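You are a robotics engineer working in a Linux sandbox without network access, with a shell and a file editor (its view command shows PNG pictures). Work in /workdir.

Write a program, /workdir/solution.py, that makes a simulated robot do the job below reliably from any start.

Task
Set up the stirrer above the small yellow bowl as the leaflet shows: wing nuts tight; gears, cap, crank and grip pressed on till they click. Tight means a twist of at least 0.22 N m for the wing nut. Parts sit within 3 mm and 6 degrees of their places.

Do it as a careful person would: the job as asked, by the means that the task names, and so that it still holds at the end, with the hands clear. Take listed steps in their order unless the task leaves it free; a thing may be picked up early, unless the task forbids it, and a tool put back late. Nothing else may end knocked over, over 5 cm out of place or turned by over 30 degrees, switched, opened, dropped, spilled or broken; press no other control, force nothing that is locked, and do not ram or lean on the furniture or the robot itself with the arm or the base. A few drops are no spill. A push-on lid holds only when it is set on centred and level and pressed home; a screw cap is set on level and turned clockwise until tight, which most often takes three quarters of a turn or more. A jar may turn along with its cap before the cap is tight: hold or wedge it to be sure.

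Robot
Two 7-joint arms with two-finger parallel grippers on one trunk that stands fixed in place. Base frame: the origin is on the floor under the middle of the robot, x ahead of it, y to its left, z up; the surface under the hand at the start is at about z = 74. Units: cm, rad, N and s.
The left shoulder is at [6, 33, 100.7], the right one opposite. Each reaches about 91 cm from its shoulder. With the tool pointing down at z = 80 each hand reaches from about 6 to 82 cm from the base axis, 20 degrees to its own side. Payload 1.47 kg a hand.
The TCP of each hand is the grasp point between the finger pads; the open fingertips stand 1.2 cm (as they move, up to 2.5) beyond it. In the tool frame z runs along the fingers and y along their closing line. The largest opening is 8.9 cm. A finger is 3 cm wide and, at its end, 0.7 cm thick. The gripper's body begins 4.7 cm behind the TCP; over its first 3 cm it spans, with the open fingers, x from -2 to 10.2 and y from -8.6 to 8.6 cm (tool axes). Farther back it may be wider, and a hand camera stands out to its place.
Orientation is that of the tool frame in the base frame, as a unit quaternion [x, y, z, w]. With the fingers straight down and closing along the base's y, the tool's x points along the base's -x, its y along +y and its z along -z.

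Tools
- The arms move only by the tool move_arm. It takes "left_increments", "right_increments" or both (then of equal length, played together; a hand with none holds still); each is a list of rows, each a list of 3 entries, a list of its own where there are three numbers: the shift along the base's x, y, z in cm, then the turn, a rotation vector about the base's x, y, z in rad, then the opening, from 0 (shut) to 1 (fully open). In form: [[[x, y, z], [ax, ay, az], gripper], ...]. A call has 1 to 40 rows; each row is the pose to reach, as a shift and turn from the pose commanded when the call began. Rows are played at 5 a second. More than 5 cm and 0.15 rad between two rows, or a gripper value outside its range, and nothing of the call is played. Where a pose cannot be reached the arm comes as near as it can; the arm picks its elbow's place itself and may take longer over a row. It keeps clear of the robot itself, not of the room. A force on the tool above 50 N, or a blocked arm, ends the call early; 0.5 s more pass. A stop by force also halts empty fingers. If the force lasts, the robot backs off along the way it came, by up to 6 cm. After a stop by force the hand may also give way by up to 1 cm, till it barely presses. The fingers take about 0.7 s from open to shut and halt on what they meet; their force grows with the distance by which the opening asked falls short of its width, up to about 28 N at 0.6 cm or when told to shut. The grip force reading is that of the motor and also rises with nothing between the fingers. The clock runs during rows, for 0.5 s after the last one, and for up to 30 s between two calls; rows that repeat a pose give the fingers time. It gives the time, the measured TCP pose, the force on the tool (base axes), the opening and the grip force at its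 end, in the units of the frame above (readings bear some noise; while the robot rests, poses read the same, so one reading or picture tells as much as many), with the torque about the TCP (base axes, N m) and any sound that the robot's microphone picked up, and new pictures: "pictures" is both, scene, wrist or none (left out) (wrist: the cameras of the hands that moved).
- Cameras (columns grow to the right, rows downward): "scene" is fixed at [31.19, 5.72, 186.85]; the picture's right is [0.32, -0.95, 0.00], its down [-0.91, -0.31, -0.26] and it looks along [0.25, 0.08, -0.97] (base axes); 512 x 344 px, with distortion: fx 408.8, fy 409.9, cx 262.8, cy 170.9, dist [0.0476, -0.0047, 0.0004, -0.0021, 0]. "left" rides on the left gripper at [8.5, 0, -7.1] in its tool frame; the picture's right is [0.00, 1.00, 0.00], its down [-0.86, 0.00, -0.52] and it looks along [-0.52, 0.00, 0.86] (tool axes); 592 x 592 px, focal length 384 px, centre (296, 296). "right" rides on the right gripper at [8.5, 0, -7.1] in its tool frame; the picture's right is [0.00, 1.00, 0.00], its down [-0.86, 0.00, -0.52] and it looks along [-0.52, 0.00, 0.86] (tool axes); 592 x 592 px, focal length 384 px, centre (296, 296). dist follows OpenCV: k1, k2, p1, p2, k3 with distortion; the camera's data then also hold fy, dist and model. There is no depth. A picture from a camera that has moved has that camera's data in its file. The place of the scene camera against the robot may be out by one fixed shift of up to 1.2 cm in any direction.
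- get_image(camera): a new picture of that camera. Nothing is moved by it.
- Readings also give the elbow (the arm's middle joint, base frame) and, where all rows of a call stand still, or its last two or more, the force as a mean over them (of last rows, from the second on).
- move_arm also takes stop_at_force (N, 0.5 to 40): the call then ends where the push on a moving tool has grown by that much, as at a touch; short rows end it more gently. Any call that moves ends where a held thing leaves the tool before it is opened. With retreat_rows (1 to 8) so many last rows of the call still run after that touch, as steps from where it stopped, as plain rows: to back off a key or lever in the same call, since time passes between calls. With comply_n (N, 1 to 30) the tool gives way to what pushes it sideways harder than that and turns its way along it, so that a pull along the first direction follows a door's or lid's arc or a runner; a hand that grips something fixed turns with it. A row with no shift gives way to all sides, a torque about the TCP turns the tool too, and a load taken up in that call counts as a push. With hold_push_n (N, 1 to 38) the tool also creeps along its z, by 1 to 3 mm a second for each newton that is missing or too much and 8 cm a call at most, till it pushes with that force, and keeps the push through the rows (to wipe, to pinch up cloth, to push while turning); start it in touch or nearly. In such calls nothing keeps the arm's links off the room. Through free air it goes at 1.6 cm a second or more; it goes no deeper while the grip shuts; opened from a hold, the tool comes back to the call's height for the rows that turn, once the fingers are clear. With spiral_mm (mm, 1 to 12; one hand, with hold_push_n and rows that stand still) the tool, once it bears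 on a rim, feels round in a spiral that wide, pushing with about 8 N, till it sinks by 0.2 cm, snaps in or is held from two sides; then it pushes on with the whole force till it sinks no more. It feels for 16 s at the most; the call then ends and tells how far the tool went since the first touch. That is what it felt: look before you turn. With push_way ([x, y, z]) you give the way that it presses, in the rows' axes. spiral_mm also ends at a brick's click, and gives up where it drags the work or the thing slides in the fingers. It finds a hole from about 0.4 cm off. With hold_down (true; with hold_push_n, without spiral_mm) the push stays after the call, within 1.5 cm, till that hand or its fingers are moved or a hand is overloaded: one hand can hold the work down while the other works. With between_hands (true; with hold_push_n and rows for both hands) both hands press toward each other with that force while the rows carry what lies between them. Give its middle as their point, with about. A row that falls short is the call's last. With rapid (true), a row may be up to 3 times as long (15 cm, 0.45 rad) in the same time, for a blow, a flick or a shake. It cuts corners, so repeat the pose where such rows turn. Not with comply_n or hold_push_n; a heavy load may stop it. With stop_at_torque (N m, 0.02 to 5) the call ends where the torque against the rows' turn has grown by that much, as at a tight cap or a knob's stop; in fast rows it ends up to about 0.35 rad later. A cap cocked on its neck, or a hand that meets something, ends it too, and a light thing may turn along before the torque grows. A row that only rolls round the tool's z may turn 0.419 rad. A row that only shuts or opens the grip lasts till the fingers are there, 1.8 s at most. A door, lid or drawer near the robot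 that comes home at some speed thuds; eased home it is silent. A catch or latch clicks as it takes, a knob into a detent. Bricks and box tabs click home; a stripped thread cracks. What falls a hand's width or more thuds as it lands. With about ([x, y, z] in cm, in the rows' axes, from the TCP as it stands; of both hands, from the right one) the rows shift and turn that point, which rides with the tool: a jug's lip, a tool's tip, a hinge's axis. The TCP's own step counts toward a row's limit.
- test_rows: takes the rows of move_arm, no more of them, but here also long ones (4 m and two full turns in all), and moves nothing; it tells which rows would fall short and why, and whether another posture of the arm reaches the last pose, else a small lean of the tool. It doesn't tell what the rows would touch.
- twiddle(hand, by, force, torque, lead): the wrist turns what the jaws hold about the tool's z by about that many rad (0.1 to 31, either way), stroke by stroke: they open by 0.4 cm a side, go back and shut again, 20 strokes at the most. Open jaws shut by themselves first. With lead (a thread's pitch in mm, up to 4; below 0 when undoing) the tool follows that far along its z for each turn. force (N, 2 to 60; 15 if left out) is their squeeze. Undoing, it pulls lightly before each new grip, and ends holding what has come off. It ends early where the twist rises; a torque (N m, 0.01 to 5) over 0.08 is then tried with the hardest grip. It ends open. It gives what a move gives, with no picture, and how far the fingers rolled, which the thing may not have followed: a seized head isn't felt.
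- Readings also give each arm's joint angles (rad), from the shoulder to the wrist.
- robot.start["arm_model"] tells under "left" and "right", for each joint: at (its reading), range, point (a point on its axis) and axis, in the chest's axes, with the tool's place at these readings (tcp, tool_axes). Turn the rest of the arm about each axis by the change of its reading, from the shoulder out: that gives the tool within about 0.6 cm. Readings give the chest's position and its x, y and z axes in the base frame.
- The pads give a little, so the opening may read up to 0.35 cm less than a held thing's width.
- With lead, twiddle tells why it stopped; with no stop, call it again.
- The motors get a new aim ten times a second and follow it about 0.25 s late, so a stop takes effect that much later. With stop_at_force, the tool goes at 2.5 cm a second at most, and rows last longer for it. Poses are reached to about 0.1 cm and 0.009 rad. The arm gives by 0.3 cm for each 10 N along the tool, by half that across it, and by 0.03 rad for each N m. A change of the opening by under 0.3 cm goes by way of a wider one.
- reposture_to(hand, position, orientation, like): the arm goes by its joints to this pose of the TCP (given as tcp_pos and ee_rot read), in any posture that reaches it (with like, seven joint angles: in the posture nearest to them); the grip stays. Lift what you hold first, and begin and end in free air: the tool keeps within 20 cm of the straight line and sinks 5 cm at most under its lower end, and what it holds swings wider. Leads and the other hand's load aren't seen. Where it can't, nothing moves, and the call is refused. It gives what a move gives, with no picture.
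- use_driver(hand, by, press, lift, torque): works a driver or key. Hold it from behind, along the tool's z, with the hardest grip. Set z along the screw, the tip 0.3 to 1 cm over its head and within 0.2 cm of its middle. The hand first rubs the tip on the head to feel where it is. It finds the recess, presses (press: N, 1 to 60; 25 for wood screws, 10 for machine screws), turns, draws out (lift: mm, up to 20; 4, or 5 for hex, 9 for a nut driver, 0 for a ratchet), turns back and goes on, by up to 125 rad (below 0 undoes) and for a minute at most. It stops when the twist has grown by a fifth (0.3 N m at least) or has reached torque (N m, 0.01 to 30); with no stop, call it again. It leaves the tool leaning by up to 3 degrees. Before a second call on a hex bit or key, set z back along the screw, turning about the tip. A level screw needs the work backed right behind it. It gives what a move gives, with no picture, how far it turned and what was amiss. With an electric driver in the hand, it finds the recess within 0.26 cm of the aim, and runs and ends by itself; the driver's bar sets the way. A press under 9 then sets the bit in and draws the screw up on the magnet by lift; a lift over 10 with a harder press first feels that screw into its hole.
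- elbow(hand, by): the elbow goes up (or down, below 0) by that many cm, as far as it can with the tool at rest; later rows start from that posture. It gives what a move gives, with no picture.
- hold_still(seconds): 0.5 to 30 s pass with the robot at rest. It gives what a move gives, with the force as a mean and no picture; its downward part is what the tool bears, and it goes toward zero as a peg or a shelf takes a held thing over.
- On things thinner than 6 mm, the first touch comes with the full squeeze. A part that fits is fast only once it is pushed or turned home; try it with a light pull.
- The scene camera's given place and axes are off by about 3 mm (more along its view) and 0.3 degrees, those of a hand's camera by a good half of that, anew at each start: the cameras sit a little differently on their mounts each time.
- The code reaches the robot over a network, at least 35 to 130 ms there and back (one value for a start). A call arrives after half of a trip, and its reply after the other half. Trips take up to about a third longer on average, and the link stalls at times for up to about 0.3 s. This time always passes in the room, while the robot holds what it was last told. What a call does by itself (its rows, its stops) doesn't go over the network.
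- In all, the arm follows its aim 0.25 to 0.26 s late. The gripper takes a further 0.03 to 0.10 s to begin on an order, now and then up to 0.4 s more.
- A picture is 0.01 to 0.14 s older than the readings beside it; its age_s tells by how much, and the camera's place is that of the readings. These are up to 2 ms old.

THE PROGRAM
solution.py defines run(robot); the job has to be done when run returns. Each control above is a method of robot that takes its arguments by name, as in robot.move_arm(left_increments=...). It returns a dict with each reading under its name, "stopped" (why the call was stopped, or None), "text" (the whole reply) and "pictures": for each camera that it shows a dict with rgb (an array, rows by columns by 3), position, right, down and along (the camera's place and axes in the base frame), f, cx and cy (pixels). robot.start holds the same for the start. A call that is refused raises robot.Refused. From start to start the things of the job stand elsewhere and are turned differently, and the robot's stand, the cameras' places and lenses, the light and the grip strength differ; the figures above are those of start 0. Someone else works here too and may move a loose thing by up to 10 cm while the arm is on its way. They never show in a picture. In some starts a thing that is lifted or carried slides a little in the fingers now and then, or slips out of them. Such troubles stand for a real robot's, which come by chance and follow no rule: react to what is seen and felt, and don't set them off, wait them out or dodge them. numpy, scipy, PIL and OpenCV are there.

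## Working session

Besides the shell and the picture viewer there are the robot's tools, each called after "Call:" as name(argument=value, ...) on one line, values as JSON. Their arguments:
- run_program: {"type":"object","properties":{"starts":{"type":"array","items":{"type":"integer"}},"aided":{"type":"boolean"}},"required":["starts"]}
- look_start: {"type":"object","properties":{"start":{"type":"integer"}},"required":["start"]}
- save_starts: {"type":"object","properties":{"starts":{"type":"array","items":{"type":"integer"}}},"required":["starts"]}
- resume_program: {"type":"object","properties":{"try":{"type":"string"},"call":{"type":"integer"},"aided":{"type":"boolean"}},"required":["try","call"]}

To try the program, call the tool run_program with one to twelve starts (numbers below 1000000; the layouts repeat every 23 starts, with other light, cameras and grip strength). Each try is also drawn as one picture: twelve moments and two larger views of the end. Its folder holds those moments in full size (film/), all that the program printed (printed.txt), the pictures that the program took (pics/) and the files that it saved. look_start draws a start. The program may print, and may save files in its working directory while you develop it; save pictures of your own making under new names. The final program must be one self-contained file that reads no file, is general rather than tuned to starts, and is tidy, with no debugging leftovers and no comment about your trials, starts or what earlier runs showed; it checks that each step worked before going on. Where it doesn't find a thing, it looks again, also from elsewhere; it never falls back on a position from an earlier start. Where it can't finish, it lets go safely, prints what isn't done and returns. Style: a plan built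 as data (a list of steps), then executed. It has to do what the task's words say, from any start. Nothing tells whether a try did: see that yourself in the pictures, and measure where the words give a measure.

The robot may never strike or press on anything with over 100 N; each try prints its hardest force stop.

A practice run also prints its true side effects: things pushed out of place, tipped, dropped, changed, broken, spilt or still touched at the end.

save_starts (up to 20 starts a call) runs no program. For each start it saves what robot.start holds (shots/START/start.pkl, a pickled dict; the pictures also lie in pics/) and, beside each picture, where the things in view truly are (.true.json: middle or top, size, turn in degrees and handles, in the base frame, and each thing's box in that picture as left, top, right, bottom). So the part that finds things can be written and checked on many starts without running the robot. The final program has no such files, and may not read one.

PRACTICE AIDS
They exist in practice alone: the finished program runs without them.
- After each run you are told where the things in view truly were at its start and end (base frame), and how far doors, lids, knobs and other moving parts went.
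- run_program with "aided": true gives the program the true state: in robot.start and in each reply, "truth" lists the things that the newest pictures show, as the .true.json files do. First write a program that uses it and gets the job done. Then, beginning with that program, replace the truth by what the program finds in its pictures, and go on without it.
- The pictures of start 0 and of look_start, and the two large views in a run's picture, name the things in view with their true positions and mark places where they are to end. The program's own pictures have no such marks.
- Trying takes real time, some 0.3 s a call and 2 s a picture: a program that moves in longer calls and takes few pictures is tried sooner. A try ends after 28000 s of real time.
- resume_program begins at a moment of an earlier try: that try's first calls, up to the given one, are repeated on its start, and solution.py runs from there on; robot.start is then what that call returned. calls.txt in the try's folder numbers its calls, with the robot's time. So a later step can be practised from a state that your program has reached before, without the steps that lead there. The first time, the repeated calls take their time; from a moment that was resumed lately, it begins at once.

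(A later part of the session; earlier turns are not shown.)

```bash
cd /workdir; cat src/30_sight.py
```

```text
# ---------------------------------------------------------------- sight

class View:
    """One picture of a hand's camera."""

    def __init__(self, picture, arm):
        self.arm, self.width = arm, round(arm.width, 1)
        self.rgb = np.asarray(picture["rgb"], np.float32)
        self.focal, self.middle = picture["f"], np.array([picture["cx"], picture["cy"]]) - 0.5
        axes = Rotation.from_matrix(np.array([picture[k] for k in ("right", "down", "along")]).T)
        self.given = frame(picture["position"] - arm.camera_offset, axes.as_matrix())
        self.tool = self.given @ inverse(MOUNT)

    @property
    def pose(self):
        return self.given @ self.arm.camera_error

    def project(self, points):
        local = apply(inverse(self.pose), points)
        return local[..., :2] / np.maximum(local[..., 2:], 0.5) * self.focal + self.middle

    def on_level(self, pixels, height):
        """Where the rays through some pixels meet a level plane."""
        flat = (np.asarray(pixels, float) - self.middle) / self.focal
        rays = np.concatenate([flat, np.ones_like(flat[..., :1])], -1) @ self.pose[:3, :3].T
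        return self.pose[:3, 3] + rays * (height - self.pose[2, 3]) / np.minimum(rays[..., 2:], -1e-3)

    def sample(self, image, pixels):
        pixels = np.asarray(pixels, np.float32)
        return cv2.remap(image, pixels[..., 0], pixels[..., 1], cv2.INTER_LINEAR, borderMode=cv2.BORDER_REPLICATE)

    def hulls(self, pose, solids):
        return [cv2.convexHull((16 * self.project(apply(pose, solid.points))).astype(np.int32)) for solid in solids]

    def cover(self, pose, solids, grow=0):
        """The pixels that some solids cover."""
        mask = np.zeros(self.rgb.shape[:2], np.uint8)
        for hull in self.hulls(pose, solids):
            cv2.fillConvexPoly(mask, hull, 1, shift=4)
        return cv2.dilate(mask, np.ones((2 * grow + 1,) * 2, np.uint8))

    def unblocked(self):
        """The pixels that the hand leaves free."""
        mask = 1 - self.cover(self.tool, finger_solids(self.width), 5)
        mask[-22:] = 0
        return mask

    def colours(self):
        """Masks of the colours, judged against the table's wood."""
        logs = np.log(cv2.GaussianBlur(self.rgb, (0, 0), 0.7) + 4)
        red, blue, light = logs[..., 0] - logs[..., 1], logs[..., 2] - logs[..., 1], logs[..., 1]
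        wood = (red > 0.12) & (red < 0.4) & (blue < -0.2) & (blue > -0.55) & (light > 3.8)
        if wood.mean() > 0.15:
            self.arm.tint = np.median(red[wood]), np.median(blue[wood])
        red, blue = red - self.arm.tint[0], blue - self.arm.tint[1]
        light = light - (np.median(light[wood]) if wood.mean() > 0.03 else np.log(self.rgb.mean()))
        masks = {"black": (red < 0.02) & (red > -0.3) & ((light < -0.3) & (blue > 0.15) | (light < -0.75)),
                 "grey": (red < -0.07) & (red > -0.3) & (blue > 0.11) & (light > -0.6),
                 "white": (red < -0.05) & (red > -0.3) & (blue > 0.07) & (light > -0.25),
                 "blue": (red < -0.3) & (blue > 0.45),
                 "orange": (red > 0.2) & (blue < -0.07) & (light > -1.2) & (blue < 0.3 - 0.6 * red),
                 "red": (red > 0.36) & (blue > -0.15),
                 "wood": (np.abs(red) < 0.1) & (np.abs(blue) < 0.11) & (light > -0.6)}
        return {name: mask.astype(np.uint8) & self.unblocked for name, mask in masks.items()}

    def glitter(self):
        """How strong the fine contrast is, as on thin bright metal, from 0 to 1."""
        light = np.log(self.rgb.mean(-1) + 20)
        detail = np.abs(cv2.GaussianBlur(light, (0, 0), 0.8) - cv2.medianBlur(cv2.medianBlur(light, 5), 5))
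        return np.clip(cv2.GaussianBlur(detail, (0, 0), 2) / 0.08, 0, 1) * self.unblocked

    def shows(self, points, others=(), margin=0.12):
        """Which points lie in the picture and behind neither the fingers nor other things."""
        pixels = self.project(points)
        seen = ((pixels > 6) & (pixels < np.array(self.rgb.shape[1::-1]) - 7)).all(-1)
        blockers = [(self.tool, finger_solids(self.width))] + [(t.pose, t.shape.solids + t.shape.wires) for t in others]
        for pose, solids in blockers:
            back = inverse(pose)
            eye, local = apply(back, self.pose[:3, 3]), apply(back, points)
            for solid in solids:
                seen &= ~solid.hides(eye, local, margin)
        return seen


def outline(thing, view, others=()):
    """Points along the visible edges of a thing, and the outward directions there in the picture."""
    eye = apply(inverse(thing.pose), view.pose[:3, 3])
    loops = [(solid.points, solid) for solid in thing.shape.solids]
    loops += [(rim, None) for rim in thing.shape.rims if eye[2] > rim[0, 2] + 0.25 * np.linalg.norm(eye - rim[0])]
    points, normals = [], []
    for loop, own in loops:
        pixels = view.project(apply(thing.pose, loop))
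        order = cv2.convexHull(pixels.astype(np.float32), returnPoints=False).ravel()
        order = np.r_[order, order[0]]
        sides = np.diff(pixels[order], axis=0)
        ends = np.r_[0, np.cumsum(np.linalg.norm(sides, axis=1) + 1e-9)]
        along = np.arange(0.5, ends[-1], max(2.5, ends[-1] / 150))
        side = np.searchsorted(ends, along) - 1
        share = ((along - ends[side]) / np.diff(ends)[side])[:, None]
        local = loop[order[side]] * (1 - share) + loop[order[side + 1]] * share
        free = np.ones(len(local), bool)
        if thing.shape.mouth is not None and not own:
            radius, _, height = thing.shape.mouth[0]
            crossing = local + (eye - local) * (height - local[:, 2:]) / (eye[2] - local[:, 2:])
            free = np.linalg.norm(crossing[:, :2], axis=1) < radius
        else:
            for solid in thing.shape.solids:
                if solid is not own:
                    free &= ~solid.hides(eye, local, 0.02 if own else -0.03)
        points.append(local[free])
        normals.append((sides[side, ::-1] * (1, -1) / np.diff(ends)[side, None])[free])
    points, normals = apply(thing.pose, np.vstack(points)), np.vstack(normals)
    seen = view.shows(points, [other for other in others if other is not thing])
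    return points[seen], normals[seen]


def edge_offsets(view, pixels, normals, reach):
    """How far along each normal the clearest edge lies, and how clear it is (0 to 1)."""
    steps = np.arange(-reach - 1, reach + 1.01, 0.5)
    line = pixels[:, None] + normals[:, None] * steps[:, None]
    across = normals[:, None, ::-1] * (0.8, -0.8)
    profile = sum(view.sample(view.rgb, line + k * across) for k in (-1, 0, 1)) / 3
    level = (profile[:, 2:] + profile[:, :-2]).mean(-1) / 2
    strength = np.linalg.norm(profile[:, 2:] - profile[:, :-2], axis=-1) / np.sqrt(level.mean(1, keepdims=True) + 20)
    peaks = (strength[:, 1:-1] >= strength[:, 2:]) & (strength[:, 1:-1] >= strength[:, :-2])
    liking = peaks * strength[:, 1:-1] / (1 + (steps[2:-2] / reach) ** 2)
    rows, best = np.arange(len(pixels)), liking.argmax(1) + 1
    low, top, high = (strength[rows, best + k] for k in (-1, 0, 1))
    offsets = steps[best + 1] + 0.25 * np.clip((high - low) / (2 * top - low - high + 1e-6), -1, 1)
    return offsets, np.clip(top - 0.4, 0, 1.5) / 1.5 * peaks[rows, best - 1]


def finger_outline(view):
    """Points along the straight edges of the wide open fingers, and their normals in the picture."""
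    points, normals = [], []
    for edge, side in itertools.product(FINGER_EDGES, (1, -1)):
        ends = apply(view.tool, edge * (1, side, 1))
        line = np.linspace(*ends, 3 + int(2 * np.linalg.norm(edge[1] - edge[0])))
        points.append(line)
        normals += [unit(np.diff(view.project(ends), axis=0)[0])[::-1] * (1, -1)] * len(line)
    return np.vstack(points), np.array(normals)


def edge_equations(points, normals, view, reach):
    """How far edges are missed, the weights of that, and its slopes by a point's place and the camera's pose."""
    if len(points) < 6:
        return np.zeros(0), np.zeros(0), np.zeros((0, 3)), np.zeros((0, 6))
    offsets, clarity = edge_offsets(view, view.project(points), normals, reach)
    local = apply(inverse(view.pose), points)
    slope = np.c_[normals, -(normals * local[:, :2]).sum(1) / local[:, 2]] * view.focal / local[:, 2:]
    weights = clarity / (1 + (offsets / (0.4 * reach)) ** 2) ** 2
    return offsets, weights, slope @ view.pose[:3, :3].T, -np.c_[slope, np.cross(local, slope)]


def stiffness(spreads, axes=np.eye(3), lever=np.zeros(3)):
    """The weight of a prior on a pose, from its spreads (cm and rad) along and about axes through a point."""
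    local = np.kron(np.eye(2), axes.T) @ np.block([[np.eye(3), np.cross(lever, np.eye(3))], [np.zeros((3, 3)), np.eye(3)]])
    return local.T @ np.diag(1 / np.square(spreads)) @ local


FLAT = stiffness((3, 3, 0.01, 0.002, 0.002, 0.5))
PROPPED = stiffness((3, 3, 0.5, 0.15, 0.15, 0.5))
CAMERA = stiffness((0.15, 0.15, 0.15, 0.003, 0.003, 0.003))


def lying_prior(thing):
    return PROPPED if thing.shape in (RED, WHITE, CRANK) else FLAT


def fit(things, views, others=(), reaches=(5, 4, 3, 2, 2), priors=None, arms=()):
    """Moves things, and the cameras of the given arms on their mounts, till the edges in the views agree."""
    priors = [lying_prior(thing) for thing in things] if priors is None else priors
    origins = [thing.pose for thing in things]
    size = 6 * (len(things) + len(arms))
    for reach in reaches:
        matrix, vector = np.zeros((size, size)), np.zeros(size)
        drifts = [difference(thing.pose, origin) for thing, origin in zip(things, origins)]
        drifts += [difference(arm.camera_error, np.eye(4)) for arm in arms]
        for k, (prior, drift) in enumerate(zip(priors + [CAMERA] * len(arms), drifts)):
            matrix[6 * k:6 * k + 6, 6 * k:6 * k + 6], vector[6 * k:6 * k + 6] = prior, -prior @ drift
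        for view in views:
            mount = 6 * (len(things) + arms.index(view.arm)) + np.arange(6) if view.arm in arms else None
            terms = []
            for k, thing in enumerate(things):
                points, normals = outline(thing, view, others)
                offsets, weights, by_place, by_camera = edge_equations(points, normals, view, reach)
                slopes = np.c_[by_place, np.cross(points[:len(offsets)] - thing.pose[:3, 3], by_place)]
                terms.append((6 * k + np.arange(6), slopes, offsets, weights) if mount is None else
                             (np.r_[6 * k + np.arange(6), mount], np.c_[slopes, by_camera], offsets, weights))
            if mount is not None and view.width > FULL_WIDTH - 0.1:
                offsets, weights, _, by_camera = edge_equations(*finger_outline(view), view, reach)
                terms.append((mount, by_camera, offsets, 0.5 * weights))
            for columns, slopes, offsets, weights in terms:
                matrix[np.ix_(columns, columns)] += slopes.T @ (slopes * weights[:, None])
                vector[columns] += slopes.T @ (weights * offsets)
        steps = np.linalg.solve(matrix, vector).reshape(-1, 6)
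        for thing, step in zip(things, steps):
            thing.pose = moved(thing.pose, step)
        for arm, step in zip(arms, steps[len(things):]):
            arm.camera_error = moved(arm.camera_error, step)


def edge_match(thing, views, others=()):
    """The share of a thing's outline that the views bear out."""
    weights = np.concatenate([[]] + [edge_equations(*outline(thing, view, others), view, 3)[1] for view in views])
    return weights.sum() / (len(weights) + 10)


def silhouette(thing, view):
    """A window of the picture round a thing's coloured pieces, and the pixels in it that they cover."""
    hulls = view.hulls(thing.pose, thing.shape.solids[:thing.shape.painted])
    pixels, size = np.vstack(hulls)[:, 0] // 16, np.array(view.unblocked.shape[::-1])
    low = np.clip(pixels.min(0) - 8, 0, size - 1)
    high = np.clip(pixels.max(0) + 9, low + 1, size)
    window = np.s_[low[1]:high[1], low[0]:high[0]]
    inside = np.zeros((high - low)[::-1], np.uint8)
    for hull in hulls:
        cv2.fillConvexPoly(inside, (hull - 16 * low).astype(np.int32), 1, shift=4)
    return window, inside & view.unblocked[window]


def colour_match(thing, view):
    """How well a thing's silhouette and its colour's patch cover each other."""
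    window, inside = silhouette(thing, view)
    patch = view.colours[thing.shape.colour][window] & cv2.dilate(inside, np.ones((11, 11), np.uint8))
    return np.count_nonzero(inside & patch) / (np.count_nonzero(inside | patch) + 5)


def likeness(thing, view):
    """A coarse match: the colour, and for a beater the glitter of its wires."""
    merit = colour_match(thing, view)
    if thing.shape.colour and thing.shape.wires:
        line = np.outer(np.r_[-10.5:-2:0.4, 2:4.5:0.4], Z)
        merit *= 0.5 + 0.6 * view.sample(view.glitter, view.project(apply(thing.pose, line))[None]).mean()
    return merit


def settle(thing, views):
    """Shifts and tips a thing that may lie propped up for as long as its coarse match grows."""
    best = sum(likeness(thing, view) for view in views)
    across = np.cross(Z, thing.pose[:3, 2] + 0.1 * thing.pose[:3, 0])
    ways = np.vstack([np.eye(6)[:3], np.r_[0, 0, 0, 0.15 * Z], np.r_[0, 0, 0, 0.15 * unit(across)]])
    for size in (0.6, 0.6, 0.3, 0.3, 0.15):
        for way, sign in itertools.product(ways if len(views) > 1 else ways[[0, 1, 3]], (1, -1)):
            trial = Thing(thing.shape, moved(thing.pose, sign * size * way))
            merit = sum(likeness(trial, view) for view in views)
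            if merit > best + 0.002 and apply(trial.pose, thing.shape.points)[:, 2].min() > TABLE - 0.3:
                best, thing.pose = merit, trial.pose


def showing(thing, views, others=()):
    """The views in which the middle of a thing is not hidden."""
    others = [other for other in others if other is not thing]
    return [view for view in views if view.shows(thing.heart[None], others)[0]]


def match(thing, views, others=()):
    """How sure it is that a thing is where it is thought to be, from 0 to 1."""
    edges = edge_match(thing, views, others)
    if not thing.shape.colour:
        return edges
    patches = sorted(colour_match(thing, view) for view in views)
    return math.sqrt(edges * np.mean(patches[len(patches) // 3:])) if patches else 0.0


def resting(shape, rest, yaw, xy=(0, 0), level=TABLE):
    """The pose of a thing that lies in one of its ways, with its middle over a point."""
    pose = turn(Z * yaw) @ turn(Y * rest[0]) @ turn(X * rest[1])
    pose[:2, 3] = xy - apply(pose, shape.heart)[:2]
    pose[2, 3] = level - apply(pose, shape.points)[:, 2].min()
    return pose


def find_large(shape, views, middle, span, others=(), yaws=None):
    """Finds a large thing within a span about a point by the level edges on its first solid."""
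    scale, top = 3, shape.solids[0].points[:, 2].max()
    half = int(np.abs(shape.solids[0].points[:, :2]).max() * 1.45 * scale)
    xs, ys = (c + np.arange(-s * scale - half, s * scale + half + 1) / scale for c, s in zip(middle, span))
    grid = np.stack([*np.meshgrid(xs, ys), np.full((len(ys), len(xs)), TABLE + top)], -1)
    edges, count = 0, 0.5
    for view in views:
        pixels = view.project(grid)
        free = np.pad(view.unblocked[2:-2, 2:-2], 2)
        for other in others:
            free &= 1 - view.cover(other.pose, other.shape.solids + other.shape.wires, 3)
        seen = view.sample(free, pixels)[..., None]
        flat = np.log(view.sample(cv2.GaussianBlur(view.rgb, (0, 0), 1), pixels) + 20)
        gx, gy = (cv2.Sobel(flat, -1, *order) / 8 for order in ((1, 0), (0, 1)))
        tensor = np.dstack([(gx * gx - gy * gy).sum(-1), 2 * (gx * gy).sum(-1)])
        edges = edges + seen * tensor / (np.linalg.norm(tensor, axis=-1, keepdims=True) + 0.008)
        count = count + seen
    edges = cv2.GaussianBlur((edges / count).astype(np.float32), (0, 0), 0.8)
    points, normals = [], []
    for loop in [shape.solids[0].points] + [rim for rim in shape.rims if abs(rim[0, 2] - top) < 0.6]:
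        loop = cv2.convexHull(loop[:, :2].astype(np.float32))[:, 0]
        for a, b in zip(loop, np.roll(loop, -1, 0)):
            line = np.linspace(a, b, int(np.linalg.norm(b - a) * scale) + 1, endpoint=False)
            points += list(line)
            normals += [math.atan2(*(b - a)[::-1]) + QUARTER] * len(line)
    found = []
    for yaw in np.arange(0, shape.period + 0.01, 0.04) if yaws is None else yaws:
        column, row = (np.array(points) @ turn(Z * yaw)[:2, :2].T * scale + half).round().astype(int).T
        template = np.zeros((2 * half + 1, 2 * half + 1, 2), np.float32)
        template[row, column] = np.c_[np.cos(2 * (np.array(normals) + yaw)), np.sin(2 * (np.array(normals) + yaw))]
        _, best, _, (column, row) = cv2.minMaxLoc(cv2.matchTemplate(edges, template, cv2.TM_CCORR))
        found.append((best, xs[column + half], ys[row + half], yaw))
    _, x, y, yaw = max(found)
    thing = Thing(shape, shift(x, y, TABLE) @ turn(Z * yaw))
    fit([thing], views, others, (8, 6, 4, 3, 2))
    return thing


def guesses(shapes, view, others, allowed):
    """Things that would explain the patches of their colour in a view, each with its merit."""
    mask = view.colours[shapes[0].colour].copy()
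    if shapes[0].colour in ("grey", "white"):
        for other in others:
            if other.shape in (BASE, BRIDGE, LEAFLET):
                mask &= 1 - view.cover(other.pose, other.shape.solids, 2)
    mask = cv2.morphologyEx(mask, cv2.MORPH_CLOSE, np.ones((3, 3), np.uint8))
    if shapes[0] is not NUT:
        mask = cv2.morphologyEx(mask, cv2.MORPH_OPEN, np.ones((5, 5), np.uint8))
    _, _, stats, centres = cv2.connectedComponentsWithStats(mask)
    for area, centre in zip(stats[1:, cv2.CC_STAT_AREA], centres[1:]):
        spot = view.on_level(centre, TABLE + 1)
        size = area * (np.linalg.norm(spot - view.pose[:3, 3]) / view.focal) ** 2
        if not 0.6 < size < 45 or not allowed(spot):
            continue
        for shape in shapes:
            for rest in shape.rests:
                period = shape.period if rest == (0, 0) else 2 * np.pi
                yaws = np.arange(0, period + 0.01, 0.09 if shape.wires else 0.26)
                things = [centred(Thing(shape, resting(shape, rest, yaw)), view, centre) for yaw in yaws]
                merits = [likeness(thing, view) for thing in things]
                yield max(merits), things[int(np.argmax(merits))]


def centred(thing, view, pixel):
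    """Shifts a thing on its level till the middle of its silhouette falls on a pixel."""
    height = thing.heart[2]
    spot = view.on_level(pixel, height)
    thing.pose = frame(spot - thing.heart) @ thing.pose
    (rows, columns), inside = silhouette(thing, view)
    if inside.any():
        middle = np.mean(np.nonzero(inside), axis=1)[::-1] + (columns.start, rows.start)
        thing.pose = frame(spot - view.on_level(middle, height)) @ thing.pose
    return thing


def reversed_thing(thing):
    """The thing turned end for end about its middle."""
    return Thing(thing.shape, frame(thing.heart) @ turn(Z * np.pi) @ frame(-thing.heart) @ thing.pose)


def find_small(wanted, views, others, allowed):
    """Finds as many things of each shape as the wanted list names, as far as the views show them."""
    candidates = []
    for colour in {shape.colour for shape in wanted}:
        shapes = [shape for shape in LOOSE if shape.colour == colour]
        tried = []
        for merit, thing in sorted((guess for view in views for guess in guesses(shapes, view, others, allowed)),
                                   key=lambda guess: -guess[0]):
            start, axis = thing.heart, thing.pose[:3, 2]
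            if merit < (0.2 if thing.shape is NUT else 0.4) or sum(
                    shape is thing.shape and np.linalg.norm(start - heart) < 0.8 and axis @ was > 0.95
                    for shape, heart, was in tried) >= 2:
                continue
            tried.append((thing.shape, start, axis))
            seen = showing(thing, views, others)
            if lying_prior(thing) is PROPPED:
                settle(thing, seen)
            two_ended = thing.shape is CLAMP or axis[2] < 0.5 and thing.shape in (CAP, GRIP)
            for variant in [thing, reversed_thing(thing)] if two_ended else [thing]:
                fit([variant], seen, others, (7, 5, 3, 2))
                candidates.append((match(variant, seen, others) * len(seen) / (len(seen) + 0.2), variant))
    found, taken, missing = [], [t for t in others if t.shape in LOOSE], list(wanted)
    for merit, thing in sorted(candidates, key=lambda candidate: -candidate[0]):
        if merit > 0.3 and not any(overlap(thing, other) for other in taken):
            taken.append(thing)
            if thing.shape in missing:
                missing.remove(thing.shape)
                found.append(thing)
    return found


def overlap(one, other):
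    """Whether the middle of either thing lies within the other."""
    return any(solid.distance(apply(inverse(a.pose), b.heart)) < 0.4
               for a, b in ((one, other), (other, one)) for solid in a.shape.solids + a.shape.wires)
```

```bash
cd /workdir; cat src/40_arm.py src/50_room.py
```

```text
# ---------------------------------------------------------------- the arms

DOWN = frame(rotation=np.diag([-1.0, 1.0, -1.0]))


def pointing(yaw, pitch=0.0):
    """The tool down, pitched away from its camera, and turned; at yaw 0 the camera is on the -x side."""
    return turn(Z * yaw) @ turn(-Y * pitch) @ DOWN


class Trouble(Exception):
    """A step did not go as planned; it may be tried again."""


class Chain:
    """An arm's kinematics, for many postures at once."""

    def __init__(self, start, name):
        model = start["arm_model"][name]
        axes, origin = np.array(start["chest axes"]).T, np.array(start["chest position"])
        self.zero, self.limits = np.array(model["at"]), np.array(model["range"])
        self.points = np.array(model["point"]) @ axes.T + origin
        self.axes = np.array([unit(axes @ axis) for axis in model["axis"]])
        self.tool = frame(axes @ model["tcp"] + origin, axes @ np.array(model["tool_axes"]).T)
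        self.cross = [np.cross(np.eye(3), axis) for axis in self.axes]

    def forward(self, joints):
        """Tool poses, and the place and axis of each joint."""
        rotation, offset = np.tile(np.eye(3), (len(joints), 1, 1)), np.zeros((len(joints), 3))
        points, axes = [], []
        for point, axis, cross, angle in zip(self.points, self.axes, self.cross, (joints - self.zero).T):
            points.append(rotation @ point + offset)
            axes.append(rotation @ axis)
            angle = angle[:, None, None]
            rotation = rotation @ (np.eye(3) + np.sin(angle) * cross + (1 - np.cos(angle)) * (cross @ cross))
            offset = points[-1] - rotation @ point
        poses = np.tile(np.eye(4), (len(joints), 1, 1))
        poses[:, :3, :3], poses[:, :3, 3] = rotation, offset
        return poses @ self.tool, np.stack(points, 1), np.stack(axes, 1)

    def solve(self, poses, near=None):
        """Joint angles for tool poses (elbow up, or near given angles), and which poses are in reach."""
        poses = np.reshape(poses, (-1, 4, 4))
        rest = np.tile([0, 0.1, 0, 1.9, 0, 1.3, 0], (len(poses), 1))
        wrist = poses[:, :3, 3] - 24.7 * poses[:, :3, 2] - self.points[0]
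        rest[:, 0] = np.arctan2(wrist[:, 1], wrist[:, 0]) * self.axes[0, 2]
        if near is None:
            joints = rest.copy()
            now, _, axes = self.forward(joints)
            left = np.swapaxes(now[:, :3, :3], 1, 2) @ poses[:, :3, :3]
            joints[:, 6] = (np.arctan2(left[:, 1, 0] - left[:, 0, 1], left[:, 0, 0] + left[:, 1, 1])
                            * np.sign((axes[:, 6] * now[:, :3, 2]).sum(1)))
        else:
            joints = np.array(np.broadcast_to(near, rest.shape))
        for count in range(32 if near is None else 16):
            now, points, axes = self.forward(joints)
            spin = Rotation.from_matrix(poses[:, :3, :3] @ np.swapaxes(now[:, :3, :3], 1, 2)).as_rotvec()
            miss = np.c_[(poses - now)[:, :3, 3] / 30, spin]
            columns = np.concatenate([np.cross(axes, now[:, None, :3, 3] - points) / 30, axes], 2)
            jacobian = np.swapaxes(columns, 1, 2)
            step = (rest - joints) * (0.1, 0, 0.4, 0, 0.15, 0, 0) * (near is None and count < 22)
            wanted = miss[..., None] - jacobian @ step[..., None]
            step += (columns @ np.linalg.solve(jacobian @ columns + 1e-3 * np.eye(6), wanted))[..., 0]
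            joints += step / np.maximum(1, np.abs(step).max(1, keepdims=True) / 0.35)
            joints[:, :6] = np.clip(joints[:, :6], self.limits[:6, 0] + 0.1, self.limits[:6, 1] - 0.1)
            joints[:, 3] = np.maximum(joints[:, 3], 0.6)
        if near is None:
            joints[:, 6] = wrap(joints[:, 6])
        return joints, (np.linalg.norm(miss, axis=1) < 2e-3) & (np.abs(joints[:, 6]) < self.limits[6, 1] - 0.12)


class Arm:
    """One arm with its hand and camera: its readings and its plain moves."""

    def __init__(self, robot, name):
        self.robot, self.name = robot, name
        self.chain = Chain(robot.start, name)
        self.camera_error, self.camera_offset, self.tint = np.eye(4), np.zeros(3), (0.2, -0.33)
        self.held, self.grasp = None, None
        self.note(robot.start)
        self.opening = self.width / FULL_WIDTH
        self.camera_offset = View(robot.start["pictures"][name], self).tool[:3, 3] - self.pose[:3, 3]

    def note(self, reply):
        reading = {key[len(self.name) + 1:]: value for key, value in reply.items() if key.startswith(self.name)}
        self.pose = frame(reading["tcp_pos"], Rotation.from_quat(reading["ee_rot"]).as_matrix())
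        self.joints, self.width = np.array(reading["joint angles"]), reading["gripper_width"]
        self.force = np.array(reading.get("mean force", reading["ft_force"]))
        self.torque = np.array(reading["wrist_torque"])
        self.stopped, self.report = reply["stopped"], reply["text"]
        if self.held:
            self.held.pose = self.pose @ inverse(self.grasp)

    def play(self, steps, opening=None, **options):
        """Plays rows, each a shift and a turn from the present pose."""
        self.opening = float(np.clip(self.opening if opening is None else opening, 0, 1))
        rows = [[[float(v) for v in step[:3]], [float(v) for v in step[3:]], self.opening] for step in steps]
        self.note(self.robot.move_arm(**{self.name + "_increments": rows}, **options))

    def glide(self, goal, pace=3.0, opening=None, rest=1, **options):
        """Goes straight to a pose, by at most pace cm a row, easing in and out."""
        step = difference(goal, self.pose)
        count = int(min(36, max(np.linalg.norm(step[:3]) / pace, np.linalg.norm(step[3:]) / 0.1))) + 1
        shares = np.arange(1, count + 1) / count
        shares -= 0.4 * np.sin(2 * np.pi * shares) / (2 * np.pi)
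        self.play(np.outer(np.r_[shares, np.ones(rest)], step), opening, **options)

    def set_width(self, width):
        self.play([np.zeros(6)] * 2, width / FULL_WIDTH)

    def swing(self, goal, joints):
        """Goes to a pose by the joints."""
        orientation = Rotation.from_matrix(goal[:3, :3]).as_quat()
        self.note(self.robot.reposture_to(hand=self.name, position=goal[:3, 3].tolist(),
                                          orientation=orientation.tolist(), like=joints.tolist()))

    def check_way(self):
        """Raises Trouble if the last move was stopped or the load is gone."""
        if self.held and self.width < 0.3:
            raise Trouble(f"the {self.held.shape.name} slipped out")
        if self.stopped:
            raise Trouble(f"the {self.name} arm was stopped: {self.stopped}")

    def picture(self):
        return View(self.robot.get_image(camera=self.name)["pictures"][self.name], self)


# ---------------------------------------------------------------- the room

def hand_solids(width):
    return finger_solids(round(width, 1)) + HAND_BODY


class Obstacles:
    """The table and the surfaces of some things."""

    def __init__(self, things):
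        self.cloud = np.vstack([np.zeros((0, 3))] + [thing.cloud for thing in things])

    def gap(self, pose, solids, limit=3.0):
        """How far some solids at a pose stay off, up to a limit."""
        points = np.vstack([solid.points for solid in solids])
        local = apply(inverse(pose), self.cloud)
        local = local[((local > points.min(0) - limit) & (local < points.max(0) + limit)).all(1)]
        least = min(limit, apply(pose, points)[:, 2].min() - TABLE)
        for solid in solids:
            near = local[((local - solid.centre) ** 2).sum(1) < (solid.radius + least) ** 2]
            least = solid.distance(near).min(initial=least)
        return least

    def link_gap(self, joint_points):
        """How far the forearm and the wrist stay off."""
        least = joint_points[3:, 2].min() - TABLE
        for a, b in ((joint_points[3], joint_points[4]), (joint_points[4], joint_points[6])):
            near = self.cloud[self.cloud[:, 2] > min(a[2], b[2]) - 12] - a
            along = np.clip(near @ (b - a) / ((b - a) @ (b - a)), 0, 1)
            least = np.linalg.norm(near - np.outer(along, b - a), axis=1).min(initial=least)
        return least - 6.5


def raised(pose, height):
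    return shift(z=height) @ pose


class Room:
    """The two arms, what is known of the things on the table, and the ways between them."""

    def __init__(self, robot):
        self.left, self.right = self.arms = [Arm(robot, name) for name in ("left", "right")]
        self.things, self.views = [], []
        self.active = None

    def obstacles(self, *without):
        held = [arm.held for arm in self.arms]
        return Obstacles(thing for thing in self.things if thing not in without and thing not in held)

    def gaps(self, arm, postures, obstacles):
        """How far the arm, its hand and its load stay off in each posture."""
        poses, points, _ = arm.chain.forward(postures)
        for pose, joint_points in zip(poses, points):
            gap = min(obstacles.gap(pose, hand_solids(arm.width)), obstacles.link_gap(joint_points))
            if arm.held:
                shape = arm.held.shape
                gap = min(gap, obstacles.gap(pose @ inverse(arm.grasp), shape.solids + shape.wires))
            yield gap

    def overhead(self, arm, pose, joints, level):
        """A pose at a level above another, drawn toward the shoulder if need be, with its joints."""
        height = max(level - pose[2, 3], 0)
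        if height < 1:
            return pose, joints
        inward = unit((arm.chain.points[0] - pose[:3, 3]) * (1, 1, 0))
        poses = [frame(height * (Z + share * inward)) @ pose for share in (0, 0.4, 0.8, 1.2)]
        postures, within = arm.chain.solve(poses, near=joints)
        return (poses[within.argmax()], postures[within.argmax()]) if within.any() else (pose, joints)

    def travel(self, arm, goal, joints):
        """Takes the hand to a pose, over whatever stands in the way."""
        self.use(arm)
        obstacles = self.obstacles()
        wanted = min(2.5, *self.gaps(arm, np.array([arm.joints, joints]), obstacles))
        ways = []
        for level in min(arm.pose[2, 3], goal[2, 3]) + np.arange(0, 40, 4):
            start, first = self.overhead(arm, arm.pose, arm.joints, level)
            end, last = self.overhead(arm, goal, joints, level)
            count = int(np.abs(last - first)[:6].sum() * 20 + abs(last - first)[6] * 4) + 2
            legs = np.vstack([np.linspace(arm.joints, first, 6), np.linspace(last, joints, 6)])
            spare = min(min(self.gaps(arm, legs, obstacles)) - wanted + 0.5,
                        min(self.gaps(arm, np.linspace(first, last, count), obstacles)) - 2.5)
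            ways.append((spare, start, end, last))
            if spare >= 0:
                break
        spare, start, end, last = max(ways, key=lambda way: way[0])
        if spare < -2:
            raise Trouble("there is no clear way")
        if start is not arm.pose:
            arm.glide(start, rest=0)
            arm.check_way()
        arm.swing(end, last)
        arm.check_way()
        if end is not goal:
            arm.glide(goal)
            arm.check_way()

    def use(self, arm):
        """Makes room for an arm by parking the other."""
        previous, self.active = self.active, arm
        if previous not in (None, arm):
            self.active = previous
            self.park(previous)
            self.active = arm

    def park(self, arm):
        side = 1 if arm is self.left else -1
        pose = frame((30, 60 * side, TABLE + 34)) @ pointing(np.pi + side * 0.8)
        self.travel(arm, pose, arm.chain.solve(pose)[0][0])

    def look(self, arm, target, distance, yaw=None, pitch=-0.4, floor=TABLE):
        """A picture of a point from about that far, if the arm can take one."""
        options = list(itertools.product(np.arange(12) * np.pi / 6, (-0.5, -0.3, -0.1, 0.1), (0, 4, 8)))
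        poses = [frame(target) @ pointing(y, p) @ frame(-MOUNT[:3, 3] - MOUNT[:3, 2] * (distance + more))
                 for y, p, more in options]
        postures, within = arm.chain.solve(poses)
        costs = [(0.3 * abs(joints[6] - arm.joints[6]) if yaw is None else abs(wrap(y - yaw)))
                 + 3 * abs(p - pitch) + 0.05 * more for (y, p, more), joints in zip(options, postures)]
        obstacles = self.obstacles()
        for k in np.argsort(costs):
            if within[k] and poses[k][2, 3] >= floor and min(self.gaps(arm, postures[[k]], obstacles)) > 2.9:
                self.travel(arm, poses[k], postures[k])
                return arm.picture()
        return None

    def nearest_arm(self, point):
        return min(self.arms, key=lambda arm: np.linalg.norm(arm.chain.points[0] - point))

    def allowed(self, point):
        """Whether a loose part may lie at a point: near the base, and not behind the leaflet's face."""
        ahead, aside, _ = apply(inverse(self.leaflet.pose), point)
        x, y, _ = np.abs(point - self.base.pose[:3, 3])
        return x < 42 and y < 72 and not (ahead > 0 and abs(aside) < 21)

    def survey(self):
        """Looks over the table, and finds the things on it and the cameras' errors."""
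        for arm in self.arms:
            arm.glide(raised(arm.pose, TABLE + 36 - arm.pose[2, 3]), rest=0)
        self.active = self.right
        high = TABLE + 30
        self.views = [self.look(self.left, (55, 20, TABLE), 48, 0.5, -0.3, high)]
        self.base = find_large(BASE, self.views, (55, 20), (25, 25))
        self.things = [self.base]
        middle = self.base.pose[:3, 3]
        for x, y, yaw, pitch in SURVEY:
            arm = self.left if y > 0 else self.right
            self.views.append(self.look(arm, middle + (x, y, 0), 40, yaw, pitch, high))
        self.views = [view for view in self.views if view]
        fit([self.base], self.views)
        if self.base.pose[1, 0] < 0:
            self.base.pose = self.base.pose @ turn(Z * np.pi)
        for shape, offset, span, yaws in LARGE:
            self.things.append(find_large(shape, self.views, middle[:2] + offset, span, self.things, yaws))
        self.leaflet = self.things[1]
        wanted = [shape for shape in LOOSE for _ in range(shape.count)]
        self.things += find_small(wanted, self.views, self.things, self.allowed)
        fit(self.things, self.views, self.things, (4, 3, 2, 2), arms=self.arms)

    def is_table(self, points):
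        """Whether the survey showed bare table under some points."""
        points = (points * (1, 1, 0) + Z * TABLE)[None]
        bare = np.zeros(points.shape[:2], bool)
        for view in self.views:
            bare |= view.sample(np.pad(view.colours["wood"][2:-2, 2:-2], 2), view.project(points)) > 0
        return bare.mean() > 0.97


SURVEY = ((-12, 2, QUARTER, -0.3), (12, 10, np.pi, -0.5), (14, 38, np.pi, -0.5), (-10, 36, -QUARTER, -0.3),
          (-14, -44, -QUARTER, -0.3), (12, -44, np.pi, -0.5), (12, -18, np.pi, -0.5), (-14, -18, QUARTER, -0.3))
LARGE = ((LEAFLET, (18, 0), (14, 14), np.arange(-0.2, 0.21, 0.02)), (BOWL, (-8, 30), (25, 30), None),
         (BRIDGE, (0, 0), (35, 25), None), (RACK, (5, 30), (16, 16), None), (STRIP, (0, -32), (16, 16), None))
```

```bash
cd /workdir; cat src/60_grasps.py src/70_work.py src/80_plan.py
```

```text
# ---------------------------------------------------------------- choosing grasps

TILTS = (0, 0.2, -0.2, 0.4, -0.4, 0.6, -0.6, 0.8, -0.8, 1.0, -1.0, 1.2, -1.2, 1.5, -1.5)
HOVER = 9.0


def spins(period):
    return [turn(Z * angle) for angle in np.arange(0, 2 * np.pi - 0.01, period or np.pi / 12)]


def steepness(pose):
    """The angle between the fingers and the plumb line."""
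    return math.acos(np.clip(-pose[2, 2], -1, 1))


def levelled(thing):
    """The pose of a thing; if it is round and lies, rolled so that its y is level."""
    axis = thing.pose[:3, 2]
    if thing.shape.period or axis[2] > 0.99:
        return thing.pose
    across = unit(np.cross(Z, axis))
    return frame(thing.pose[:3, 3], np.array([np.cross(across, axis), across, axis]).T)


def grasp_on(hold, tilt):
    """The tool's pose, in a thing's frame, at which the pads' lowest corner meets the hold's low end."""
    rise = 1.5 * (abs(math.cos(tilt)) + abs(math.sin(tilt)))
    return hold.pose @ shift(z=rise) @ pointing(0, tilt) @ shift(z=1.5 - tip_reach(hold.width))


def off_table(pose, width):
    """A tool pose, lifted as far as the fingertips need."""
    lowest = min(apply(pose, solid.points)[:, 2].min() for solid in finger_solids(round(width, 1)))
    return raised(pose, max(TABLE + 0.2 - lowest, 0))


def bite(hold, grasp):
    """How long a piece of the hold lies between the pads."""
    line = apply(inverse(grasp) @ hold.pose, np.outer(np.linspace(0, hold.length, 40), Z))
    depth = tip_reach(hold.width) - line[:, 2]
    return hold.length * np.mean((np.abs(line[:, 0]) < 1.5) & (depth > -0.01) & (depth < 4))


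@dataclass
class Reach:
    """One way for a hand to come to a thing or to a place."""

    cost: float
    pose: np.ndarray
    hover: np.ndarray
    joints: np.ndarray
    opening: float
    spin: np.ndarray


def best_reach(arm, options, width, around, everything):
    """The best Reach among options of (spin, poses from the innermost to the hover), or None."""
    if not options:
        return None
    inner, within = arm.chain.solve([poses[0] for _, poses in options])
    options, inner = list(itertools.compress(options, within)), inner[within]
    if not options:
        return None
    outer, within = arm.chain.solve([poses[-1] for _, poses in options], near=inner)
    within &= np.maximum(np.abs(inner[:, 6]), np.abs(outer[:, 6])) < 2.75
    costs = (np.array([steepness(poses[0]) for _, poses in options]) ** 2 + 0.04 * np.abs(outer - arm.joints).max(1)
             + 0.03 * np.abs(outer[:, 6]) + np.maximum(1 - np.minimum(inner[:, 3], outer[:, 3]), 0))
    best = None
    for k in sorted(np.flatnonzero(within), key=lambda k: costs[k]):
        if best and best.cost <= costs[k]:
            break
        spin, poses = options[k]
        if everything.link_gap(arm.chain.forward(inner[[k]])[1][0]) < 1:
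            continue
        for spare in (2.0, 1.4, 0.8):
            opening = min(width + spare, FULL_WIDTH)
            if everything.gap(poses[0], hand_solids(opening), 0.1) < 0.08:
                continue
            gap = min(around.gap(raised(pose, 0.8), hand_solids(opening), 1.0) for pose in poses)
            cost = costs[k] + 1.5 * (1 - gap) ** 2 + 0.15 * (2 - spare) ** 2
            if gap > 0.15 and (not best or cost < best.cost):
                best = Reach(cost, poses[0], poses[-1], outer[k], opening, spin)
            if gap > 0.9:
                break
    return best


@dataclass
class Place:
    """Where a thing is to go, and how it gets there from above."""

    pose: np.ndarray
    period: float           # the turns about its z that are as good; 0 for any
    depth: float = 0.0      # how far it sinks after its first possible touch
    drop: float = 0.0       # how far above its seat it may be let go
    tilt: float = 1.6       # the greatest angle of the fingers to its z


@dataclass
class Route:
    """How one arm takes a thing and puts it in a place."""

    cost: float
    arm: Arm
    hold: Hold
    grasp: np.ndarray
    pick: Reach
    place: Place


def reach_thing(arm, thing, hold, tilt, around):
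    pose, options = levelled(thing), []
    for spin in spins(thing.shape.period):
        tool = pose @ spin @ grasp_on(hold, tilt)
        if steepness(tool) < 1.15 and abs(tool[2, 1]) < 0.35:
            tool = off_table(tool, hold.width)
            if bite(hold, inverse(pose @ spin) @ tool) > min(0.6 * hold.length, 1.3):
                options.append((spin, [tool @ shift(z=-back) for back in (0, 2, 5, HOVER)]))
    everything = Obstacles([thing])
    everything.cloud = np.vstack([everything.cloud, around.cloud])
    return best_reach(arm, options, hold.width, around, everything)


def reach_place(arm, place, width, grasp, around):
    options = []
    for spin in spins(place.period):
        tool = place.pose @ spin @ grasp
        heights = np.linspace(place.drop, place.depth + 3.5, 4)
        options.append((spin, [raised(tool, height) for height in heights]))
    return best_reach(arm, options, width, around, around)


def best_route(arms, thing, place, around):
    """The best Route for any of the arms, or None."""
    best = None
    for tilt, arm, hold in itertools.product(TILTS, arms, thing.shape.holds):
        least = tilt ** 2 + 0.02 * thing.shape.holds.index(hold)
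        if abs(tilt) > place.tilt or best and best.cost < 2 * least + 0.3:
            continue
        pick = reach_thing(arm, thing, hold, tilt, around)
        if pick and not (best and best.cost < pick.cost + least):
            grasp = inverse(levelled(thing) @ pick.spin) @ pick.pose
            put = reach_place(arm, place, hold.width, grasp, around)
            if put and not (best and best.cost < pick.cost + put.cost + least):
                best = Route(pick.cost + put.cost + least, arm, hold, grasp, pick, place)
    return best


# ---------------------------------------------------------------- the work

@dataclass(eq=False)
class Step:
    """One part of the leaflet and its place on a part mounted before."""

    name: str
    shape: Shape
    carrier: str
    seat: np.ndarray        # its pose in the carrier's frame
    depth: float            # how far it slides down to get there
    finish: str = "set"     # "set", "screw" or "press"
    drop: float = 0.0


IN_HAND = (0.4, 0.05, 0.2, 0.01, 0.06, 0.02)
SEATED = stiffness((0.3, 0.3, 0.03, 0.004, 0.004, 0.05))


class Worker(Room):
    """Takes parts and mounts them."""

    def __init__(self, robot):
        super().__init__(robot)
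        self.mounted = {}

    def loose(self, shape):
        return [thing for thing in self.things if thing.shape is shape and not thing.carrier]

    def place_for(self, step):
        period = 0.0 if step.finish == "screw" else step.shape.period
        tilt = {"set": 1.6, "press": 0.8, "screw": 0.0}[step.finish]
        return Place(self.mounted[step.carrier].pose @ step.seat, period, step.depth, step.drop, tilt)

    def resting_places(self, thing, around):
        """Free places on the table where a thing could be put down, the handiest first."""
        shape, tree = thing.shape, cKDTree(around.cloud[:, :2])
        spots = self.base.pose[:3, 3] + corners(np.arange(-36, 24, 3), np.arange(-60, 60, 3), (0,))
        reaches = np.array([np.linalg.norm((spots - arm.chain.points[0])[:, :2], axis=1) for arm in self.arms])
        clear = tree.query(spots[:, :2])[0]
        far = reaches.max(0) if self.nearest_arm(thing.heart) is self.right else np.abs(reaches[0] - 48) + 50
        rim = circle(3.5, 0)
        for k in np.argsort(np.maximum(far, 58) - 2 * np.minimum(clear, 8)):
            if clear[k] < 4 or not self.is_table(spots[k] + rim):
                continue
            round_and_upright = not shape.period and shape.rests[0] == (0, 0)
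            for yaw in [0] if round_and_upright else np.arange(0, 2 * np.pi, np.pi / 3):
                pose = resting(shape, shape.rests[0], yaw, spots[k, :2])
                points = apply(pose, shape.cloud)
                if tree.query(points[:, :2])[0].min() > 2.5 and self.is_table(points):
                    yield Place(pose, 0.0 if round_and_upright else 2 * np.pi)

    def plan_route(self, step):
        """A part and a route that brings it to its place, or else to where it can be taken better."""
        place, parts = self.place_for(step), self.loose(step.shape)
        routes = [(best_route(self.arms, part, place, self.obstacles(part)), part) for part in parts]
        routes = [(route, part) for route, part in routes if route]
        if routes:
            return (*min(routes, key=lambda pair: pair[0].cost), True)
        for part in parts:
            around = self.obstacles(part)
            for stop in itertools.islice(self.resting_places(part, around), 30):
                if best_route(self.arms[:1], Thing(part.shape, stop.pose), place, around):
                    route = best_route(self.arms, part, stop, around)
                    if route:
                        return route, part, False
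        raise Trouble(f"no way to take a {step.shape.name}" if parts else f"no {step.shape.name} in sight")

    def take(self, route, part):
        arm, pick = route.arm, route.pick
        part.pose = levelled(part) @ pick.spin
        self.travel(arm, pick.hover, pick.joints)
        if arm.width < 6:
            arm.set_width(FULL_WIDTH)
        views = [arm.picture()]
        before = part.pose
        fit([part], views, self.things, (10, 7, 5, 3, 2))
        self.trace("hover", part, views, before)
        if match(part, views, self.things) < 0.25:
            self.things.remove(part)
            raise Trouble(f"the {part.shape.name} is not where it was")
        if not part.shape.period:
            part.pose = nearest_spin(part.pose, before)
        arm.glide(off_table(part.pose @ route.grasp, route.hold.width) @ shift(z=-3.2), opening=pick.opening / FULL_WIDTH)
        goal = off_table(part.pose @ route.grasp, route.hold.width)
        arm.glide(goal, pace=0.5, stop_at_force=5)
        if arm.stopped:
            arm.glide(pick.hover)
            raise Trouble("the fingers met something")
        arm.set_width(0)
        self.trace("closed", part)
        if abs(arm.width + 0.1 - route.hold.width) > 0.45 + (part.shape is BOWL):
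            arm.set_width(pick.opening)
            arm.glide(pick.hover)
            raise Trouble(f"the fingers missed the {part.shape.name}")
        arm.held, arm.grasp = part, inverse(part.pose) @ arm.pose
        arm.grasp = arm.grasp @ shift(y=apply(inverse(arm.grasp) @ route.hold.pose, Z * route.hold.length / 2)[1])
        arm.glide(raised(arm.pose, 7), pace=1.5)
        arm.check_way()

    def refit_held(self, arm, view):
        part, before = arm.held, arm.held.pose
        spreads = np.array(IN_HAND) * (1, 1, 1, 1, 1, 1) if part.shape is not BOWL else (0.5, 0.5, 0.5, 0.15, 0.1, 0.05)
        fit([part], [view], (), (12, 8, 6, 4, 3, 2), [stiffness(spreads, arm.pose[:3, :3])])
        if not part.shape.period:
            part.pose = nearest_spin(part.pose, before)
        self.trace("held", part, [view], before)
        arm.grasp = inverse(part.pose) @ arm.pose

    def refit_mounted(self, thing, views):
        """Fits a thing that stands or is mounted, and moves along what it carries."""
        before = thing.pose
        fit([thing], views, self.things, (6, 4, 3, 2, 2), [SEATED])
        self.trace("carrier", thing, views, before)
        change = thing.pose @ inverse(before)
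        for other in self.things:
            carrier = other.carrier
            while carrier and carrier is not thing:
                carrier = carrier.carrier
            if carrier:
                other.pose = change @ other.pose

    def bring(self, arm, place):
        """Carries what the hand holds to above a place."""
        self.refit_held(arm, arm.picture())
        reach = reach_place(arm, place, arm.width, arm.grasp, self.obstacles())
        if not reach:
            raise Trouble("the place is out of reach")
        self.travel(arm, reach.hover, reach.joints)
        return reach

    def let_go(self, arm, opening, height):
        arm.held = None
        arm.set_width(opening)
        back = arm.pose @ shift(z=-2.5)
        arm.glide(back, pace=1.0, rest=0)
        arm.glide(raised(back, height))

    def put_down(self, arm, place):
        part = arm.held
        reach = self.bring(arm, place)
        self.refit_held(arm, arm.picture())
        goal = place.pose @ reach.spin @ arm.grasp
        arm.glide(raised(goal, 1))
        arm.glide(raised(goal, -0.3), pace=0.2, stop_at_force=2)
        self.trace("down", part)
        self.let_go(arm, reach.opening, 6)
        part.pose = place.pose

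    def mount(self, arm, step):
        part, carrier = arm.held, self.mounted[step.carrier]
        reach = self.bring(arm, self.place_for(step))
        views = []
        for height in (step.depth + 0.7, step.depth + 0.5):
            views.append(arm.picture())
            self.refit_held(arm, views[-1])
            self.refit_mounted(carrier, views)
            seat = carrier.pose @ step.seat @ reach.spin
            arm.glide(raised(seat @ arm.grasp, height))
        self.trace("above", part, None, raised(seat, height))
        goal = raised(seat @ arm.grasp, step.drop or -0.2)
        arm.glide(goal, pace=0.4, stop_at_force=4)
        self.trace("sunk", part, None, seat)
        if part.pose[2, 3] - seat[2, 3] > max(step.depth - 0.3, 0.4):
            arm.play([np.zeros(6)] * 3, hold_push_n=8, spiral_mm=4, push_way=[0, 0, -1])
            self.trace("spiral", part, None, seat)
            if step.finish == "set":
                arm.glide(raised(arm.pose, goal[2, 3] - arm.pose[2, 3]), pace=0.4, stop_at_force=8)
                self.trace("sunk", part, None, seat)
        if step.finish == "press":
            arm.play([np.zeros(6)] * 10, hold_push_n=25, push_way=[0, 0, -1])
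            self.trace("pressed", part, None, seat)
        if step.finish == "screw":
            self.screw(arm, seat)
        self.let_go(arm, reach.opening, max(step.depth, 5))
        part.carrier, part.pose = carrier, seat if step.finish != "screw" else nearest_spin(seat, part.pose)
        self.mounted[step.name] = part
        view = arm.picture()
        before = part.pose
        fit([part], [view], self.things, (8, 6, 4, 3, 2), [stiffness((0.3, 0.3, 0.1, 0.01, 0.01, 0.1))])
        self.trace("mounted", part, [view], before)

    def screw(self, arm, seat):
        part = arm.held
        for stroke in range(30):
            axis = part.pose[:3, 3]
            room = min(arm.joints[6] + 2.0, np.pi)
            about = (axis - arm.pose[:3, 3]).tolist()
            rows = [np.r_[0, 0, 0, 0, 0, -angle] for angle in np.linspace(0, max(room, 0.1), 23)[1:]]
            arm.play(rows, hold_push_n=4, stop_at_torque=0.3, about=about)
            self.trace("stroke", part, None, seat)
            if arm.stopped and "torque" in arm.stopped:
                return
            arm.held = None
            arm.set_width(5.6)
            arm.play([np.r_[0, 0, 0, 0, 0, angle] for angle in np.linspace(0, np.pi, 9)[1:]], about=about and (axis - arm.pose[:3, 3]).tolist())
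            arm.set_width(0)
            arm.held, arm.grasp = part, inverse(part.pose) @ arm.pose

    def perform(self, step):
        for _ in range(3):
            route, part, direct = self.plan_route(step)
            self.trace("route", part, route=route, direct=direct)
            self.take(route, part)
            if direct:
                return self.mount(route.arm, step)
            self.put_down(route.arm, route.place)

    def trace(self, *what, **more):
        pass


def nearest_spin(pose, like):
    """A pose turned about its own z to be as like another as it can."""
    left = pose[:3, :3].T @ like[:3, :3]
    return pose @ turn(Z * math.atan2(left[1, 0] - left[0, 1], left[0, 0] + left[1, 1]))


def make_plan():
    """The leaflet's steps in their order; x runs along the base toward the robot's left."""
    sides = (("left", ROD_SPREAD), ("right", -ROD_SPREAD))
    plan, level = [Step("bowl", BOWL, "base", shift(z=PLATE_TOP), 1.5)], PLATE_TOP
    for shape, height in ((PILLAR, 8.14), (CLAMP, 1.0), (SPACER, 2.2)):
        plan += [Step(f"{side} {shape.name}", shape, "base", shift(x, 0, level) @ turn(Z * np.pi * (x > 0)),
                      ROD_TOP - level, drop=1.0 if shape is PILLAR else 0.0) for side, x in sides]
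        level += height
    plan.append(Step("bridge", BRIDGE, "base", shift(z=level), ROD_TOP - level))
    level += 1.2
    plan += [Step(f"{side} wing nut", NUT, "base", shift(x, 0, level), ROD_TOP - level, "screw") for side, x in sides]
    return plan + [
        Step("white beater", WHITE, "bridge", shift(BEATER_SPREAD, 0, 1.2), 11.1),
        Step("red beater", RED, "bridge", shift(-BEATER_SPREAD, 0, 1.2), 11.1),
        Step("left gear", GEAR, "white beater", shift(z=1.5), 3.0, "press"),
        Step("right gear", GEAR, "red beater", shift(z=1.5), 3.9, "press"),
        Step("crank", CRANK, "red beater", shift(z=3.5) @ turn(Z * np.pi), 1.9, "press"),
        Step("cap", CAP, "white beater", shift(z=3.5), 1.0, "press"),
        Step("grip", GRIP, "crank", shift(CRANK_THROW, 0, 2.8), 1.45, "press")]
```

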